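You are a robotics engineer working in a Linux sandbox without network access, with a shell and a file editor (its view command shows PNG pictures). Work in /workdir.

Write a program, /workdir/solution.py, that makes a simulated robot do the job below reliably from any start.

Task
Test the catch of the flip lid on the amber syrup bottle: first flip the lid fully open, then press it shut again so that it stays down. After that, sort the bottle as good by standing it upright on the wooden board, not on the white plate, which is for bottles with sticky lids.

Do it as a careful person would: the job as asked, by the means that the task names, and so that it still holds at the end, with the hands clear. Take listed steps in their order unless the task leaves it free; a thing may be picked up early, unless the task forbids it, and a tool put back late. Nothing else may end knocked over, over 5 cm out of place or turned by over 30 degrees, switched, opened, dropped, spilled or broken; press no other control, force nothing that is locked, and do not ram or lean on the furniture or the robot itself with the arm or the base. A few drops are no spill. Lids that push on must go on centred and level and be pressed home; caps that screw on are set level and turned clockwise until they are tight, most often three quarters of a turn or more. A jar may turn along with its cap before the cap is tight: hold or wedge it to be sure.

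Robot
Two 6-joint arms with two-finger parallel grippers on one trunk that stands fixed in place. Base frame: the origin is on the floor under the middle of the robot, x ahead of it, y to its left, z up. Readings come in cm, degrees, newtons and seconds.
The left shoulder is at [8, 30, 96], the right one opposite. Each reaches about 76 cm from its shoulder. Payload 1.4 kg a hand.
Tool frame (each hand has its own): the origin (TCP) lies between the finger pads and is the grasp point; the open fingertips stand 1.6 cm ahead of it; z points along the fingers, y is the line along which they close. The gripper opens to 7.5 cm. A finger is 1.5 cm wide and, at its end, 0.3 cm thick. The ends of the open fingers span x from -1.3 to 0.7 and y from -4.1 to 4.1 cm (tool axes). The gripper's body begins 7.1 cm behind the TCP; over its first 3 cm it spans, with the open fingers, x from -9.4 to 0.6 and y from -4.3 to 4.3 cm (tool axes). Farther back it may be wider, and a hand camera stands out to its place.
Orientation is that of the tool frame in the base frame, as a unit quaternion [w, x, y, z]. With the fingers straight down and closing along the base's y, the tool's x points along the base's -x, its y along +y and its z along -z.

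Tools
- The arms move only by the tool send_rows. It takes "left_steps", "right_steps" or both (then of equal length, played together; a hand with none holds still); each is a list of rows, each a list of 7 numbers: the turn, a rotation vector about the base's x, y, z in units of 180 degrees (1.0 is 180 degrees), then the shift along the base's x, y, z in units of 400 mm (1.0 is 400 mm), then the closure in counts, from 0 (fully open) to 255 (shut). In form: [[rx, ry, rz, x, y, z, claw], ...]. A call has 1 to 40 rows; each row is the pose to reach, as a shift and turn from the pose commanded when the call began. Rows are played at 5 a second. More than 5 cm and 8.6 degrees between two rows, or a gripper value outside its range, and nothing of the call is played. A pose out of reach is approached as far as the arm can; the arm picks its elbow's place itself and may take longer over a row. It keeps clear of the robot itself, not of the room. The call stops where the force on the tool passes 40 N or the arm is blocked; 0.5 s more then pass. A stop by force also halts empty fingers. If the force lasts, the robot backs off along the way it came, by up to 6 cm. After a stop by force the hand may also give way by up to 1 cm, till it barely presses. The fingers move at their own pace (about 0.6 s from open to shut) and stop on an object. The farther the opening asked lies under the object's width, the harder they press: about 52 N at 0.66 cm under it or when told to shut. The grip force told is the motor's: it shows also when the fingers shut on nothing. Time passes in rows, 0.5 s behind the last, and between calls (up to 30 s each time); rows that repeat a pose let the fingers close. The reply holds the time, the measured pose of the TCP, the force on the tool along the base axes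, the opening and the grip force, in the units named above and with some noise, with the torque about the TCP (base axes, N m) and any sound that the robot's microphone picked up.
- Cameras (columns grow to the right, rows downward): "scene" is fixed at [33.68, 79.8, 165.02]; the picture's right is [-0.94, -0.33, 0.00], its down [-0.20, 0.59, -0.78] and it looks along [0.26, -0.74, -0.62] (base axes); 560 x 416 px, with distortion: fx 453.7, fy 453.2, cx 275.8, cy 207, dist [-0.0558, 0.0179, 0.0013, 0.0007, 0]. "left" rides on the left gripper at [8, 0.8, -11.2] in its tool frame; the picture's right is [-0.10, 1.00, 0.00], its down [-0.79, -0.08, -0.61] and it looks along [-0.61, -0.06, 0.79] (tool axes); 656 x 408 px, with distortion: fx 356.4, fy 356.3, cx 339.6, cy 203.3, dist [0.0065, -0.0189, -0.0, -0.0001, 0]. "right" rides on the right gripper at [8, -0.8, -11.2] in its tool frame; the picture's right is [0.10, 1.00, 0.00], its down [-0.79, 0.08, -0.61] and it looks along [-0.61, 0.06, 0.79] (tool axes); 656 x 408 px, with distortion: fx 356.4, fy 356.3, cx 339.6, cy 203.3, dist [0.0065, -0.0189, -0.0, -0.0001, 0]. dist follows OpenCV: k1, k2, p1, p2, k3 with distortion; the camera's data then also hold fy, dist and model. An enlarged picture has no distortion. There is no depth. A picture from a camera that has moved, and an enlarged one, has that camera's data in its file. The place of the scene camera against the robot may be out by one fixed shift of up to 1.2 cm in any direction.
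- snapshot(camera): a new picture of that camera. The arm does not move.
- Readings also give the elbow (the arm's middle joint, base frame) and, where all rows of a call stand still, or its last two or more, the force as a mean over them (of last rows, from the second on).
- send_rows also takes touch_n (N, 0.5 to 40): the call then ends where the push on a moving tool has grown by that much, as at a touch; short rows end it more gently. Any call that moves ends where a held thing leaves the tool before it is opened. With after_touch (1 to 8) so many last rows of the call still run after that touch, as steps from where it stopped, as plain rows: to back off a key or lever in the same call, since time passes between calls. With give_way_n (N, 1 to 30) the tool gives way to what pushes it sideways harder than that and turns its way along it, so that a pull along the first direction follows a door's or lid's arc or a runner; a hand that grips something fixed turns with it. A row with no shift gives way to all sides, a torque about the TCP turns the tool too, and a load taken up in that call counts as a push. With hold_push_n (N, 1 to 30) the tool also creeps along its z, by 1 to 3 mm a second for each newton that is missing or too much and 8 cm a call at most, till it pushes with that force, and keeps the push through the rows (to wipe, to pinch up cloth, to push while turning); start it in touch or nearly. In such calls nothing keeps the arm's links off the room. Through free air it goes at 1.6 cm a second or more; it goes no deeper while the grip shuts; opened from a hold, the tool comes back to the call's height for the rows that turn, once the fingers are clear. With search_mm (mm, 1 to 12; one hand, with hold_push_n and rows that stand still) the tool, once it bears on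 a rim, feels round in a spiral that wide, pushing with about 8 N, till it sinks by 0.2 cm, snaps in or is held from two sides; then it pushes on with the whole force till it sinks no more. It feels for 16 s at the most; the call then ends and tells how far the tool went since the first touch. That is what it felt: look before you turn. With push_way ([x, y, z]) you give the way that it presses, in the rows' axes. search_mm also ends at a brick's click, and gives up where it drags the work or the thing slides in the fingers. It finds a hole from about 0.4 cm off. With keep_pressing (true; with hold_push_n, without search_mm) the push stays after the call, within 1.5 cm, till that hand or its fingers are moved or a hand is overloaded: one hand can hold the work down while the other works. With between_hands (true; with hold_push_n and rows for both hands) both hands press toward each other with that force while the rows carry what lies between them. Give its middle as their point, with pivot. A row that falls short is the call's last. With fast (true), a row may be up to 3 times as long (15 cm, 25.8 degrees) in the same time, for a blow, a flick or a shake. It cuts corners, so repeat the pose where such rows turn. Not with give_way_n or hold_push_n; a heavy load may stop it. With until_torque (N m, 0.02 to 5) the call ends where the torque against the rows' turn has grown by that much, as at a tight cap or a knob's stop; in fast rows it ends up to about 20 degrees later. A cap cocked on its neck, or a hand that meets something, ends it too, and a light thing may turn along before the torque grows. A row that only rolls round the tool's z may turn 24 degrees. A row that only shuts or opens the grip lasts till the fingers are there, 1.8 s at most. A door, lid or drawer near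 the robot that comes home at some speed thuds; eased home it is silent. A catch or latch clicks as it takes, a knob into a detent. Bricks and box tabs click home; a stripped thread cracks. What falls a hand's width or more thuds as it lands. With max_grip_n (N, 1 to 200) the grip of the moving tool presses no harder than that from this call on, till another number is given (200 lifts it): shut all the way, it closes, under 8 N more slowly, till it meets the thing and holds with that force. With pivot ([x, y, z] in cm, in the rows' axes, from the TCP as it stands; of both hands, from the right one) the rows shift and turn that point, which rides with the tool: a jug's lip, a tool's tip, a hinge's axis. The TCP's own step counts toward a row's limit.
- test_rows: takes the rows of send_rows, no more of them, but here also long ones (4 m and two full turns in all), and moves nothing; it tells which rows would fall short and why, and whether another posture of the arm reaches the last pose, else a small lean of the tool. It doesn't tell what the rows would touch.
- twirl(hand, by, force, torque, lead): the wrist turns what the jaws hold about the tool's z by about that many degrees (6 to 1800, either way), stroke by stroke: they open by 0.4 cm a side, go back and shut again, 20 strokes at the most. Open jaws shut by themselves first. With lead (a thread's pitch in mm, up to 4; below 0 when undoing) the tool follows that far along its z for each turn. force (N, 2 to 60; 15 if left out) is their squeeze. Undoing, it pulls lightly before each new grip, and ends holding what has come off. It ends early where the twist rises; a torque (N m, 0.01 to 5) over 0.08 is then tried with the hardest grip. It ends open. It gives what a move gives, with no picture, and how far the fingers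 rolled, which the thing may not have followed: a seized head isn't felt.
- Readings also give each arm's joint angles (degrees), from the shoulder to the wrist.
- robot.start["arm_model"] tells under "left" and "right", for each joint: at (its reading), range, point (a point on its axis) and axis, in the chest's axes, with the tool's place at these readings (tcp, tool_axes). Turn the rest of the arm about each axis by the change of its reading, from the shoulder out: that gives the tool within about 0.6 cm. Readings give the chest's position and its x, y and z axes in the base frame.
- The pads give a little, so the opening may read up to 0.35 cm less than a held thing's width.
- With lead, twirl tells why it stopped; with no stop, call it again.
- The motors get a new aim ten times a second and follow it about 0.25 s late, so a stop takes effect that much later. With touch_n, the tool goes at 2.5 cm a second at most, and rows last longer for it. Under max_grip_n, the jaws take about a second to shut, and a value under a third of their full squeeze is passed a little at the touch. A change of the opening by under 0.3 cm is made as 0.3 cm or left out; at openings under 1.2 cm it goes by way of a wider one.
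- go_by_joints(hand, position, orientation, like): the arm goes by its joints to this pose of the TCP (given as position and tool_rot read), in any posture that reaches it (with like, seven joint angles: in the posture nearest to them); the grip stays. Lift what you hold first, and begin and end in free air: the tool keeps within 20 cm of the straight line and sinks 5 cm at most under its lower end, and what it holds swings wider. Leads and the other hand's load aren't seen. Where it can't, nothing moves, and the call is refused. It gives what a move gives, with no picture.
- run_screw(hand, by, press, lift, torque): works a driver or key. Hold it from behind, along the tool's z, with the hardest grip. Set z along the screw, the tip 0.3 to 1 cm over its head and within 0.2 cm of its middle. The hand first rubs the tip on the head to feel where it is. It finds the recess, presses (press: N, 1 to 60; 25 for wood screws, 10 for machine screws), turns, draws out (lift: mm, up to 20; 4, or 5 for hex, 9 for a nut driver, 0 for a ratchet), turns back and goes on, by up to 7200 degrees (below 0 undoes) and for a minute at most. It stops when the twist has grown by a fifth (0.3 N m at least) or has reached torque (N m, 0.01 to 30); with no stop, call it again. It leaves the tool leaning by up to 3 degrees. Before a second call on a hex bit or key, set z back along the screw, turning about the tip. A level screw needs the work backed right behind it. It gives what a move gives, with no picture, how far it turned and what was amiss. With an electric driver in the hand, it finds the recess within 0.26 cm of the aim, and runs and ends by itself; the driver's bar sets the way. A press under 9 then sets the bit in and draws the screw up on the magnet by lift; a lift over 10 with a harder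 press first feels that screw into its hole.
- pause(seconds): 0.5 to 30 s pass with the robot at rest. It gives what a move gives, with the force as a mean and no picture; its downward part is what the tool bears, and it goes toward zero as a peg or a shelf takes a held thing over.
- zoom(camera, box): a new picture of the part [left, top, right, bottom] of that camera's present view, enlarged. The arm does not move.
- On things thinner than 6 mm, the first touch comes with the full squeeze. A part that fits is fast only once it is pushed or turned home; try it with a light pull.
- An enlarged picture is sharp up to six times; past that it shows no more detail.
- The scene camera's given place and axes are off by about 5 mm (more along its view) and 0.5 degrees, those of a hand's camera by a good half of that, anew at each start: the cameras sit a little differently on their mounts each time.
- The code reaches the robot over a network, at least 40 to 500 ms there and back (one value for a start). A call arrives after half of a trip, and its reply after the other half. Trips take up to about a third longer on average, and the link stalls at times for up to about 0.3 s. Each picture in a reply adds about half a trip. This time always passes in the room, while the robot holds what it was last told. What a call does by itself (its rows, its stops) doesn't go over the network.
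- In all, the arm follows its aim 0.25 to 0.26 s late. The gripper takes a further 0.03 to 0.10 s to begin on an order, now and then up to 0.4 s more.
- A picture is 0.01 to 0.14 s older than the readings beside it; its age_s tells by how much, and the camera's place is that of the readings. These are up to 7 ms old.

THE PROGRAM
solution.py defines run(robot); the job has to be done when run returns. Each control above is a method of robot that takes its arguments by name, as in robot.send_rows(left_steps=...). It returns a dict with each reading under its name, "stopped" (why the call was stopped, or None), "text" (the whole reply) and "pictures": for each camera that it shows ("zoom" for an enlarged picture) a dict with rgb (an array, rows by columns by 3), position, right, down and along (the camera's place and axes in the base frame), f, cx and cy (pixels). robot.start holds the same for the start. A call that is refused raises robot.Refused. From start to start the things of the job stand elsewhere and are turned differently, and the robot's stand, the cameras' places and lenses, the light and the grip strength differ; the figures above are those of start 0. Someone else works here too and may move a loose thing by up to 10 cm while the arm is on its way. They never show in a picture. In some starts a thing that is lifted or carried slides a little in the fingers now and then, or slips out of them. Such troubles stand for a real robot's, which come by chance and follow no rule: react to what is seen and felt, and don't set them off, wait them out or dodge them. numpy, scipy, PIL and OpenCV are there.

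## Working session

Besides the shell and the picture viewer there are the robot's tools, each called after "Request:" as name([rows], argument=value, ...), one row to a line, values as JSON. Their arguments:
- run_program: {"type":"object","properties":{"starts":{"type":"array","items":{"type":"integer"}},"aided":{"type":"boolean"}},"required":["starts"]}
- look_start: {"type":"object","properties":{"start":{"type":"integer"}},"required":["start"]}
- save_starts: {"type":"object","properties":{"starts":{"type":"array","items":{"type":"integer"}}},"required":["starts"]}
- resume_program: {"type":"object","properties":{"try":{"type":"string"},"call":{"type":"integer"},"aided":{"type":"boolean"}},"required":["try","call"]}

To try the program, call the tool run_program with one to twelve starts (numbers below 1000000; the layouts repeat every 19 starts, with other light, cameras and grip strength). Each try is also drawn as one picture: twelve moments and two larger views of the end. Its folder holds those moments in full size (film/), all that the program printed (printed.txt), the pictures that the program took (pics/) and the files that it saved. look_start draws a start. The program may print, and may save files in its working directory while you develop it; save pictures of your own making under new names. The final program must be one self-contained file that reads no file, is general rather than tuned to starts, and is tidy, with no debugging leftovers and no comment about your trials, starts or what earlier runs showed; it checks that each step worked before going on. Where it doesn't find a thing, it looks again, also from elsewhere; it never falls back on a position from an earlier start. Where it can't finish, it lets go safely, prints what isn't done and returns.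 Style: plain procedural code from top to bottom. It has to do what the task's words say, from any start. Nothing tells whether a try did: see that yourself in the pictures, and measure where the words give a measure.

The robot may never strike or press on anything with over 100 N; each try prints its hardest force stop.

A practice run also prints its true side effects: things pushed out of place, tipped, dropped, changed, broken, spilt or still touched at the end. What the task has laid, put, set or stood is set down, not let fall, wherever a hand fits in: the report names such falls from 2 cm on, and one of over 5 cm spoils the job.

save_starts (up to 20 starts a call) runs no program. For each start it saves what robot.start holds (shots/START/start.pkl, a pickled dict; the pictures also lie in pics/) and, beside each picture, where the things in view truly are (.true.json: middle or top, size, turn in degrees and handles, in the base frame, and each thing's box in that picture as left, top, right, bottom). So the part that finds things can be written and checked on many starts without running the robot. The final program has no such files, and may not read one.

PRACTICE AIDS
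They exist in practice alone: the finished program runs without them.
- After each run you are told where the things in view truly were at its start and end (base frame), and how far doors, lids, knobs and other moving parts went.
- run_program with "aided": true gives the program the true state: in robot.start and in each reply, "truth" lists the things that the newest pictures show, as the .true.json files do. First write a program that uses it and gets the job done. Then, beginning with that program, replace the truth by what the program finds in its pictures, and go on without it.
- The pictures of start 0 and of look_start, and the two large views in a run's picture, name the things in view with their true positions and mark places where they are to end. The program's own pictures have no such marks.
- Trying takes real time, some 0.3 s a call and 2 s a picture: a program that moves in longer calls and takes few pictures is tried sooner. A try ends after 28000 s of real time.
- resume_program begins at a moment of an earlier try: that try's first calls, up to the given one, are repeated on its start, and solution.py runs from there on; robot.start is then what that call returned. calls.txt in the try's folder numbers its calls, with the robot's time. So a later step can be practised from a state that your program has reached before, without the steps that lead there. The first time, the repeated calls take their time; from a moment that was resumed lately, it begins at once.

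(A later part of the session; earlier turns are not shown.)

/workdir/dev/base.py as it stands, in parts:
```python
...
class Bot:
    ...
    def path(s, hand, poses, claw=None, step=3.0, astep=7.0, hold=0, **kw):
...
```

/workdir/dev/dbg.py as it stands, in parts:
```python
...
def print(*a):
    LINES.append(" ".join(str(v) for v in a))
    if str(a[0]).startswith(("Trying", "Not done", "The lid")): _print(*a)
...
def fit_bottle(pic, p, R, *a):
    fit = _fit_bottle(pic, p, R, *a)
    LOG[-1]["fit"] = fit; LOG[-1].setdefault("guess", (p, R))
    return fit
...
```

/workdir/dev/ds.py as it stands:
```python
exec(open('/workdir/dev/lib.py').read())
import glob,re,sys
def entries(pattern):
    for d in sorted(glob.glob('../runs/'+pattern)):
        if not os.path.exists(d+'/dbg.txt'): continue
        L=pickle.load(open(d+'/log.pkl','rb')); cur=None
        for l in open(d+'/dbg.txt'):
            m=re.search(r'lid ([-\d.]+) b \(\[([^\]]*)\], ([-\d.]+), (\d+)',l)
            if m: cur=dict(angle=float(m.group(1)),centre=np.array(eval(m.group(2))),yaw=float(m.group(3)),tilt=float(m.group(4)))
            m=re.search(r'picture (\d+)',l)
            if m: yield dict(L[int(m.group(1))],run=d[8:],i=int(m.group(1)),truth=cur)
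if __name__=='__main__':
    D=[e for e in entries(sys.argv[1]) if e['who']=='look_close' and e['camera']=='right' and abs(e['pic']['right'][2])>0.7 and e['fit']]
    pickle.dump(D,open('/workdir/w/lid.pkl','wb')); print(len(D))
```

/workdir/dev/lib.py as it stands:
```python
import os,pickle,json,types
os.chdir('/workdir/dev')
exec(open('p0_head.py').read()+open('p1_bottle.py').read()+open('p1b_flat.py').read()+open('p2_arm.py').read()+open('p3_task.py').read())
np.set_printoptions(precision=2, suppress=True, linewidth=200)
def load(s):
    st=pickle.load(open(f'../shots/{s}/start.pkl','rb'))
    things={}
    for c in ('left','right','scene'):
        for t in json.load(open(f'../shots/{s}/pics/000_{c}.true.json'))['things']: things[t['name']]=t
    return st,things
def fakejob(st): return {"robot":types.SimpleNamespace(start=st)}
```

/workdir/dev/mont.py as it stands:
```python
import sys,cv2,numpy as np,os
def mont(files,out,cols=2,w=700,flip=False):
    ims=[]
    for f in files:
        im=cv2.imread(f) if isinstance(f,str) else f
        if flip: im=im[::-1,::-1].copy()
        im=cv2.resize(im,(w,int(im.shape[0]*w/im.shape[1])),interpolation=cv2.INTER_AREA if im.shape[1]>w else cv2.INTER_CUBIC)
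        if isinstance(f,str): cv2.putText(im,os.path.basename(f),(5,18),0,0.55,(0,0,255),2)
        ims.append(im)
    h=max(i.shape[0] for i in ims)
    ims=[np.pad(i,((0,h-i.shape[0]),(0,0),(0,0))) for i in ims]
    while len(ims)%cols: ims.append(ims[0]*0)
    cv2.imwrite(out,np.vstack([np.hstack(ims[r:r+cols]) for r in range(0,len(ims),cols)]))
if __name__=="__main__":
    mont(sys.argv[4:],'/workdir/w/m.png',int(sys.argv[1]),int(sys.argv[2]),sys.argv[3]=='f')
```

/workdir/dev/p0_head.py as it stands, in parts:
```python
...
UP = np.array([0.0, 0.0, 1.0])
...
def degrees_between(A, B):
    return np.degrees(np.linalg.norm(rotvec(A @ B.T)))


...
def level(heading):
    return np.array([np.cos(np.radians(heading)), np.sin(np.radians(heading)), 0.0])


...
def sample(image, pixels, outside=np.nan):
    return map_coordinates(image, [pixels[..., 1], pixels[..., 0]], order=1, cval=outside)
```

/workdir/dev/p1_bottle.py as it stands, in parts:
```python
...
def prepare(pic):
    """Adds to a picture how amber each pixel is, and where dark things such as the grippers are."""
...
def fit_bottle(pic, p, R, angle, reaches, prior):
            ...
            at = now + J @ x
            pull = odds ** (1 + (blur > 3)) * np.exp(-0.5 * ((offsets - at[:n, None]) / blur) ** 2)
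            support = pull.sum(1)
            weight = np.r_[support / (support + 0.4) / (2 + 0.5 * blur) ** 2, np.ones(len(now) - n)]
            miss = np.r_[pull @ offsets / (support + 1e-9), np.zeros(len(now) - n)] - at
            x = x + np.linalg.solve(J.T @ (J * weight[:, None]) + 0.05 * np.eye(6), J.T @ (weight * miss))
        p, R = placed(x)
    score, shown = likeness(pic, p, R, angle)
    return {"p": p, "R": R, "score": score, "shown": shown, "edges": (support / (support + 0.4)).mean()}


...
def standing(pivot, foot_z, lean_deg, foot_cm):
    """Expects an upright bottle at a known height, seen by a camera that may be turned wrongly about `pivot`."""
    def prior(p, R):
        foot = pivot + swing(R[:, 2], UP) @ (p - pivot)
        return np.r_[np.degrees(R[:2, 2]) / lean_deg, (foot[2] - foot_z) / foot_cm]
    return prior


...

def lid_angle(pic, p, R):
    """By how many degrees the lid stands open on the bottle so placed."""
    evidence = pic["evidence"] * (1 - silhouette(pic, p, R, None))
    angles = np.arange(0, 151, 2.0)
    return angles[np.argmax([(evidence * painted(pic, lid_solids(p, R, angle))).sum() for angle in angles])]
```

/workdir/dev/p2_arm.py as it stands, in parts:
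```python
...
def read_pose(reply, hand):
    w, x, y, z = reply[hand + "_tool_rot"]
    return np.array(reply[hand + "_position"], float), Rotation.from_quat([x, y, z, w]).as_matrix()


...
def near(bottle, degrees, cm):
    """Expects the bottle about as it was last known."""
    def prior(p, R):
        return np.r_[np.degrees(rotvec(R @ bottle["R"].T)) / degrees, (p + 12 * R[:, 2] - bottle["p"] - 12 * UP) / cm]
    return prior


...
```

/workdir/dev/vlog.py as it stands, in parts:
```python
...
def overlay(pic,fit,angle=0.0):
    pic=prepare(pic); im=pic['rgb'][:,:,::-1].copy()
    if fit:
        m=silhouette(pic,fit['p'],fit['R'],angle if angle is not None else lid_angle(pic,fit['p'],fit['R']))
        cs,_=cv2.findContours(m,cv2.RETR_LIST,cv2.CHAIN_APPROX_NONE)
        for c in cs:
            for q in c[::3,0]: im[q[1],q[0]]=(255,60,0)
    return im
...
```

```bash
cd /workdir/dev && mkdir -p old014 && cp p*.py dbg.py old014/ && python - <<'EOF'
import re
def sub(path, a, b):
    s=open(path).read(); assert s.count(a)==1,(path,a,s.count(a)); open(path,'w').write(s.replace(a,b))
sub('p1_bottle.py','''    return {"p": p, "R": R, "score": score, "shown": shown, "edges": (support / (support + 0.4)).mean()}''',
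'''    in_sight = sample(pic["dark"], pixels + 3 * out, 1.0) < 0.5
    return {"p": p, "R": R, "score": score, "shown": shown, "edges": (support / (support + 0.4)) @ in_sight / (in_sight.sum() + 5)}''')
sub('p1_bottle.py','''prior)



def lid_angle''','''prior)


def lid_angle''')
sub('p2_arm.py','''(p + 12 * R[:, 2] - bottle["p"] - 12 * UP) / cm]''','''(p - bottle["p"] + 12 * (R - bottle["R"])[:, 2]) / cm]''')
EOF
cat > f1.py <<'EOF'
exec(open('/workdir/dev/ds.py').read().split("if __name__")[0])
from multiprocessing import Pool
rng=np.random.default_rng(0)
def one(e):
    pic=prepare(e['pic']); p,R=e['guess']; b={'p':p,'R':R}; who=e['who']; side=abs(pic['right'][2])>0.7
    def f(b):
        if who=='look': return fit_bottle(pic,b['p'],b['R'],e['lid'],(4,1.1,.5,.2),standing(read_pose(e['reply'],e['camera'])[0],b['p'][2],4,1))
        if who=='board_beside': return fit_bottle(pic,b['p'],b['R'],e['lid'],(7,1.1,.5,.2),near(b,3.0,4.0))
        if who=='look_held': return fit_bottle(pic,b['p'],b['R'],e['lid'],(4,1.1,.5,.2),near(b,(4,4,2),2.0))
        return fit_bottle(pic,b['p'],b['R'],e['lid'],(4,1.1,.5,.2),near(b,3.0 if side else (.4,.4,1.5),4))
    good=f(b); r=np.random.default_rng(e['i'])
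    d=level(r.uniform(0,360))*r.uniform(3,10) if who!='look_held' else UP*r.uniform(1.5,4)
    bad=f({'p':p+d,'R':R})
    kind=who+('_side' if side else '')+('_scene' if e['camera']=='scene' else '')
    return kind,e['run'],e['i'],good,bad,b,d,e['fit']
E=[e for e in entries('014*') if e['who'] in('look','look_close','board_beside','look_held') and 'guess' in e and not (e['run'][-2:] in('14','34') and e['i']>8)]
out=Pool(8).map(one,E); pickle.dump(out,open('../w/f1.pkl','wb'))
for kind in sorted({o[0] for o in out}):
    O=[o for o in out if o[0]==kind]; G=np.array([[o[3]['score'],o[3]['edges']] for o in O if o[3]])
    print(kind,len(O),len(G),'score',np.percentile(G[:,0],[0,5,50]),'edges',np.percentile(G[:,1],[0,5,50]))
    mid=lambda f:f['p']+11*f['R'][:,2]
    B=[(round(np.linalg.norm(mid(o[4])-mid(o[3])),1),round(o[4]['score'],2),round(o[4]['edges'],2)) for o in O if o[3] and o[4] and np.linalg.norm(mid(o[4])-mid(o[3]))>1]
    print('   wrong',len(B),[tuple(map(float,b)) for b in sorted(B,key=lambda b:-b[1])[:12]])
EOF
nproc; time python f1.py
```

```text
2
board_beside 26 26 score [0.51 0.6  0.83] edges [0.59 0.6  0.71]
   wrong 1 [(16.0, 0.5099999904632568, 0.32)]
board_beside_scene 2 2 score [0.18 0.2  0.39] edges [0.46 0.46 0.54]
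   wrong 0 []
look 57 57 score [0.75 0.78 0.84] edges [0.61 0.63 0.69]
   wrong 23 [(2.3, 0.7699999809265137, 0.61), (4.1, 0.7300000190734863, 0.52), (1.3, 0.6700000166893005, 0.47), (2.3, 0.6600000262260437, 0.41), (2.0, 0.6499999761581421, 0.39), (7.3, 0.6200000047683716, 0.33), (3.4, 0.46000000834465027, 0.22), (3.7, 0.4300000071525574, 0.35), (3.7, 0.38999998569488525, 0.34), (10.0, 0.25, 0.23), (2.2, 0.18000000715255737, 0.18), (9.3, 0.15000000596046448, 0.26)]
look_close 47 47 score [0.65 0.69 0.75] edges [0.44 0.52 0.6 ]
   wrong 24 [(2.2, 0.7699999809265137, 0.43), (1.6, 0.7599999904632568, 0.42), (1.5, 0.7599999904632568, 0.4), (1.1, 0.7599999904632568, 0.43), (7.6, 0.7599999904632568, 0.34), (1.8, 0.75, 0.42), (1.7, 0.75, 0.48), (2.1, 0.7400000095367432, 0.38), (7.5, 0.7400000095367432, 0.21), (1.4, 0.7400000095367432, 0.39), (1.4, 0.7400000095367432, 0.49), (3.8, 0.7400000095367432, 0.36)]
look_close_side 88 88 score [0.77 0.79 0.86] edges [0.6  0.63 0.68]
   wrong 51 [(4.7, 0.6899999976158142, 0.3), (3.4, 0.6700000166893005, 0.25), (3.1, 0.6399999856948853, 0.28), (4.7, 0.6299999952316284, 0.39), (4.8, 0.6299999952316284, 0.33), (2.9, 0.6100000143051147, 0.33), (2.9, 0.6000000238418579, 0.3), (4.1, 0.5899999737739563, 0.36), (7.9, 0.5899999737739563, 0.31), (4.6, 0.550000011920929, 0.39), (8.0, 0.5400000214576721, 0.37), (4.6, 0.5400000214576721, 0.37)]
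look_held 108 108 score [0.64 0.69 0.77] edges [0.29 0.44 0.53]
   wrong 11 [(1.7, 0.8199999928474426, 0.47), (1.1, 0.8199999928474426, 0.55), (1.2, 0.8199999928474426, 0.47), (1.3, 0.8100000023841858, 0.36), (1.0, 0.8100000023841858, 0.55), (1.6, 0.7900000214576721, 0.4), (1.7, 0.7900000214576721, 0.37), (1.9, 0.7400000095367432, 0.52), (6.7, 0.5799999833106995, 0.23), (5.5, 0.5099999904632568, 0.32), (5.5, 0.5, 0.32)]
real	0m39.594s
user	1m13.077s
sys	0m3.578s
```

```bash
cd /workdir/dev && cat > f2.py <<'EOF'
exec(open('/workdir/dev/lib.py').read())
out=pickle.load(open('../w/f1.pkl','rb'))
mid=lambda f:f['p']+11*f['R'][:,2]
for kind,run,i,good,bad,b,d,old in out:
    if kind=='look_close':
        print(run[4:],i,'sc %.2f ed %.2f sh %.2f'%(good['score'],good['edges'],good['shown']),'d',mid(good)-mid(b),'tilt %.1f'%degrees_between(good['R'],b['R']),'| old d',mid(old)-mid(b),'%.1f'%degrees_between(old['R'],b['R']), '| bad',bad and 'off %.1f err %.1f moved %.1f sc %.2f ed %.2f'%(np.linalg.norm(d),np.linalg.norm(mid(bad)-mid(good)),np.linalg.norm(mid(bad)-mid(b)-d),bad['score'],bad['edges']))
EOF
python f2.py
```

```text
start1 4 sc 0.74 ed 0.59 sh 0.89 d [-1.24  0.27  0.25] tilt 0.9 | old d [-1.27  0.22  0.19] 3.0 | bad off 6.6 err 10.3 moved 6.1 sc -0.47 ed 0.15
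start1 12 sc 0.74 ed 0.63 sh 0.85 d [-0.59 -0.04 -0.67] tilt 0.8 | old d [-0.29 -0.02 -0.37] 2.1 | bad off 9.6 err 9.7 moved 4.7 sc -0.36 ed 0.21
start1 19 sc 0.72 ed 0.64 sh 0.42 d [-0.14  0.12 -0.44] tilt 0.1 | old d [-0.1   0.11 -0.45] 1.5 | bad off 9.5 err 0.1 moved 9.3 sc 0.72 ed 0.64
start1 26 sc 0.73 ed 0.57 sh 0.89 d [-1.    0.39  0.25] tilt 2.2 | old d [-0.98 -0.18  0.65] 2.6 | bad off 4.6 err 0.0 moved 3.6 sc 0.73 ed 0.56
start1 37 sc 0.75 ed 0.57 sh 0.94 d [-0.97 -0.09  0.53] tilt 1.6 | old d [-0.92 -1.14  1.37] 5.9 | bad off 7.6 err 2.1 moved 7.2 sc 0.74 ed 0.38
start1 38 sc 0.79 ed 0.57 sh 0.88 d [ 0.03  0.08 -0.36] tilt 0.1 | old d [ 0.02 -0.38 -0.  ] 2.5 | bad off 4.7 err 1.8 moved 5.2 sc 0.75 ed 0.42
start14 2 sc 0.70 ed 0.57 sh 0.43 d [-0.31 -0.46 -0.37] tilt 0.3 | old d [-0.23 -0.48 -0.37] 1.6 | bad off 5.1 err 0.0 moved 5.5 sc 0.70 ed 0.57
start14 5 sc 0.69 ed 0.56 sh 0.43 d [-0.24 -0.52 -0.32] tilt 0.3 | old d [-0.2  -0.53 -0.33] 1.4 | bad off 8.7 err 7.5 moved 7.5 sc 0.74 ed 0.21
start14 8 sc 0.70 ed 0.57 sh 0.45 d [-0.19 -0.5  -0.25] tilt 0.2 | old d [-0.16 -0.5  -0.27] 1.9 | bad off 9.9 err 4.4 moved 7.3 sc 0.21 ed 0.21
start21 2 sc 0.77 ed 0.63 sh 0.90 d [-0.27 -0.45 -0.29] tilt 1.8 | old d [-0.29 -0.45 -0.32] 2.5 | bad off 5.1 err 0.2 moved 5.4 sc 0.76 ed 0.61
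start21 8 sc 0.75 ed 0.63 sh 0.86 d [-0.3   0.78 -0.43] tilt 1.6 | old d [-0.27  0.69 -0.36] 1.1 | bad off 9.9 err 0.5 moved 8.7 sc 0.72 ed 0.55
start21 18 sc 0.76 ed 0.64 sh 0.85 d [-0.3   0.8  -0.47] tilt 1.3 | old d [-0.29  0.75 -0.43] 0.9 | bad off 8.0 err 0.2 moved 7.3 sc 0.75 ed 0.63
start23 2 sc 0.71 ed 0.62 sh 0.88 d [-0.44 -0.41  0.14] tilt 0.4 | old d [-0.42 -0.4   0.09] 1.7 | bad off 5.1 err 3.0 moved 5.7 sc 0.67 ed 0.31
start23 8 sc 0.65 ed 0.62 sh 0.44 d [-0.25 -0.44  0.43] tilt 0.1 | old d [-0.2  -0.45  0.43] 1.1 | bad off 9.9 err 6.9 moved 7.4 sc -0.24 ed 0.07
start23 14 sc 0.77 ed 0.60 sh 0.89 d [-0.56  0.22  0.01] tilt 0.9 | old d [-0.55  0.04  0.08] 1.8 | bad off 5.5 err 1.4 moved 6.1 sc 0.74 ed 0.39
start23 24 sc 0.77 ed 0.60 sh 0.89 d [-0.56  0.23 -0.01] tilt 0.8 | old d [-0.54  0.1   0.02] 1.5 | bad off 5.8 err 0.0 moved 5.4 sc 0.77 ed 0.60
start24 2 sc 0.69 ed 0.61 sh 0.48 d [-0.14 -0.36  0.62] tilt 0.2 | old d [-0.01 -0.35  0.65] 1.1 | bad off 5.1 err 0.0 moved 5.5 sc 0.69 ed 0.61
start24 8 sc 0.77 ed 0.61 sh 0.89 d [-0.08  0.45 -0.04] tilt 0.7 | old d [-0.06  0.27  0.06] 0.8 | bad off 9.9 err 0.4 moved 9.2 sc 0.75 ed 0.51
start24 25 sc 0.79 ed 0.59 sh 0.93 d [0.12 0.02 0.29] tilt 1.5 | old d [0.09 0.27 0.08] 3.2 | bad off 3.0 err 0.0 moved 2.9 sc 0.79 ed 0.59
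start24 37 sc 0.77 ed 0.62 sh 0.92 d [-0.02  0.08  0.09] tilt 0.8 | old d [-0.01 -0.    0.07] 1.9 | bad off 7.6 err 0.1 moved 7.8 sc 0.77 ed 0.61
start29 3 sc 0.66 ed 0.54 sh 0.89 d [-0.32  1.01  0.44] tilt 1.6 | old d [-0.23  1.07  0.28] 6.7 | bad off 4.7 err 1.4 moved 3.5 sc 0.74 ed 0.49
start29 10 sc 0.72 ed 0.44 sh 0.85 d [-0.35  0.62 -0.5 ] tilt 0.8 | old d [-0.15 -0.39  0.38] 5.9 | bad off 4.5 err 1.6 moved 5.2 sc 0.76 ed 0.42
start29 28 sc 0.73 ed 0.48 sh 0.84 d [-0.45  0.91 -0.5 ] tilt 0.9 | old d [-0.4   0.68 -0.65] 1.4 | bad off 9.2 err 0.1 moved 10.1 sc 0.74 ed 0.48
start29 38 sc 0.70 ed 0.61 sh 0.87 d [-0.52  1.06 -0.17] tilt 1.0 | old d [-0.52  1.1  -0.22] 1.2 | bad off 4.7 err 2.2 moved 5.0 sc 0.77 ed 0.43
start31 4 sc 0.83 ed 0.72 sh 0.47 d [-0.64 -0.04  0.09] tilt 0.1 | old d [-0.65 -0.05  0.07] 0.7 | bad off 6.6 err 7.0 moved 7.4 sc 0.55 ed 0.11
start31 11 sc 0.75 ed 0.61 sh 0.91 d [-0.07 -0.02  0.03] tilt 1.0 | old d [ 0.06 -1.19  0.91] 5.8 | bad off 6.5 err 0.5 moved 6.3 sc 0.73 ed 0.58
start31 12 sc 0.79 ed 0.52 sh 0.90 d [-0.13 -0.26  0.03] tilt 0.9 | old d [-0.12 -0.39  0.23] 2.8 | bad off 9.6 err 0.5 moved 9.4 sc 0.78 ed 0.55
start31 30 sc 0.75 ed 0.56 sh 0.88 d [-0.17  0.11 -0.44] tilt 0.6 | old d [-0.06 -1.17  0.23] 5.9 | bad off 6.0 err 1.7 moved 6.4 sc 0.75 ed 0.48
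start31 42 sc 0.74 ed 0.59 sh 0.89 d [-0.17  0.24 -0.21] tilt 0.3 | old d [-0.16  0.13 -0.16] 1.0 | bad off 6.1 err 3.8 moved 3.1 sc 0.74 ed 0.36
start32 2 sc 0.82 ed 0.68 sh 0.92 d [-0.56 -0.34  0.11] tilt 1.3 | old d [-0.52 -0.31  0.09] 2.6 | bad off 5.1 err 0.2 moved 5.5 sc 0.81 ed 0.66
start32 8 sc 0.74 ed 0.58 sh 0.90 d [-0.43 -0.05  0.5 ] tilt 2.1 | old d [-0.31 -0.08  0.46] 2.7 | bad off 9.9 err 13.7 moved 6.6 sc -0.51 ed 0.26
start32 14 sc 0.77 ed 0.60 sh 0.91 d [-0.67 -0.16  0.26] tilt 1.3 | old d [-0.66 -0.51  0.43] 3.0 | bad off 5.5 err 1.5 moved 5.9 sc 0.76 ed 0.40
start32 24 sc 0.76 ed 0.60 sh 0.89 d [-0.66 -0.08  0.22] tilt 1.4 | old d [-0.63 -0.5   0.44] 3.2 | bad off 5.8 err 0.2 moved 5.5 sc 0.76 ed 0.60
start34 4 sc 0.82 ed 0.52 sh 0.49 d [0.53 0.45 0.96] tilt 0.2 | old d [0.56 0.44 0.95] 0.9 | bad off 6.6 err 0.0 moved 6.3 sc 0.82 ed 0.52
start35 3 sc 0.74 ed 0.57 sh 0.91 d [-0.4   0.53  0.39] tilt 1.9 | old d [-0.36  0.49  0.39] 3.6 | bad off 4.7 err 0.1 moved 4.8 sc 0.74 ed 0.58
start35 10 sc 0.76 ed 0.64 sh 0.89 d [-0.13  0.5   0.08] tilt 0.3 | old d [-0.14  0.5   0.06] 0.7 | bad off 4.5 err 1.1 moved 4.8 sc 0.76 ed 0.43
start35 21 sc 0.77 ed 0.64 sh 0.91 d [-0.1   0.22  0.13] tilt 0.3 | old d [-0.14  0.37  0.01] 1.0 | bad off 7.2 err 8.1 moved 1.4 sc 0.74 ed 0.30
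start36 3 sc 0.74 ed 0.58 sh 0.87 d [-0.41  0.57  0.05] tilt 1.9 | old d [-0.51  0.63 -0.04] 3.3 | bad off 4.7 err 8.2 moved 9.8 sc 0.74 ed 0.36
start36 10 sc 0.70 ed 0.53 sh 0.91 d [-0.35 -0.1  -0.04] tilt 1.2 | old d [-0.49 -0.13 -0.06] 2.3 | bad off 4.5 err 0.4 moved 5.1 sc 0.68 ed 0.53
start36 17 sc 0.79 ed 0.66 sh 0.46 d [0.89 0.24 0.55] tilt 0.5 | old d [0.85 0.25 0.6 ] 2.4 | bad off 4.1 err 0.0 moved 3.9 sc 0.79 ed 0.66
start36 23 sc 0.80 ed 0.66 sh 0.46 d [0.83 0.27 0.6 ] tilt 0.4 | old d [0.78 0.3  0.64] 2.1 | bad off 7.5 err 12.7 moved 10.9 sc 0.59 ed 0.22
start36 29 sc 0.79 ed 0.65 sh 0.45 d [0.84 0.3  0.62] tilt 0.5 | old d [0.81 0.3  0.68] 2.6 | bad off 6.5 err 9.5 moved 8.3 sc 0.37 ed 0.22
start36 36 sc 0.76 ed 0.60 sh 0.88 d [-0.02  0.39  0.19] tilt 0.1 | old d [-0.04  0.31  0.2 ] 1.5 | bad off 5.8 err 0.2 moved 5.3 sc 0.75 ed 0.61
start36 47 sc 0.76 ed 0.61 sh 0.88 d [-0.03  0.36  0.16] tilt 0.1 | old d [-0.03  0.26  0.2 ] 1.3 | bad off 8.3 err 7.6 moved 2.2 sc 0.76 ed 0.34
start37 2 sc 0.72 ed 0.63 sh 0.88 d [-0.71  0.23  0.18] tilt 1.0 | old d [-0.36  0.14  0.37] 5.2 | bad off 5.1 err 0.1 moved 4.9 sc 0.72 ed 0.64
start37 8 sc 0.74 ed 0.62 sh 0.86 d [-0.73  0.34  0.09] tilt 0.1 | old d [-0.71  0.22  0.16] 0.6 | bad off 9.9 err 0.3 moved 9.1 sc 0.73 ed 0.61
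start37 18 sc 0.74 ed 0.61 sh 0.89 d [-0.76  0.26  0.18] tilt 0.1 | old d [-0.75  0.1   0.24] 2.0 | bad off 8.0 err 1.3 moved 7.3 sc 0.73 ed 0.42
```

```bash
cd /workdir/dev && cat > f3.py <<'EOF'
import sys
sys.path.insert(0,'/workdir/dev')
from vlog import *
out=pickle.load(open('../w/f1.pkl','rb'))
ims=[]
for kind,run,i,good,bad,b,d,old in out:
    if (run[9:],i) in (('29',10),('31',11)):
        e=pickle.load(open(f'../runs/{run}/log.pkl','rb'))[i]
        for f in (good,old):
            im=overlay(e['pic'],f,e['lid']); ims.append(np.ascontiguousarray(im[:,170:510]))
mont(ims,'../w/m.png',4,380)
EOF
python f3.py
```

```text
(no output)
```

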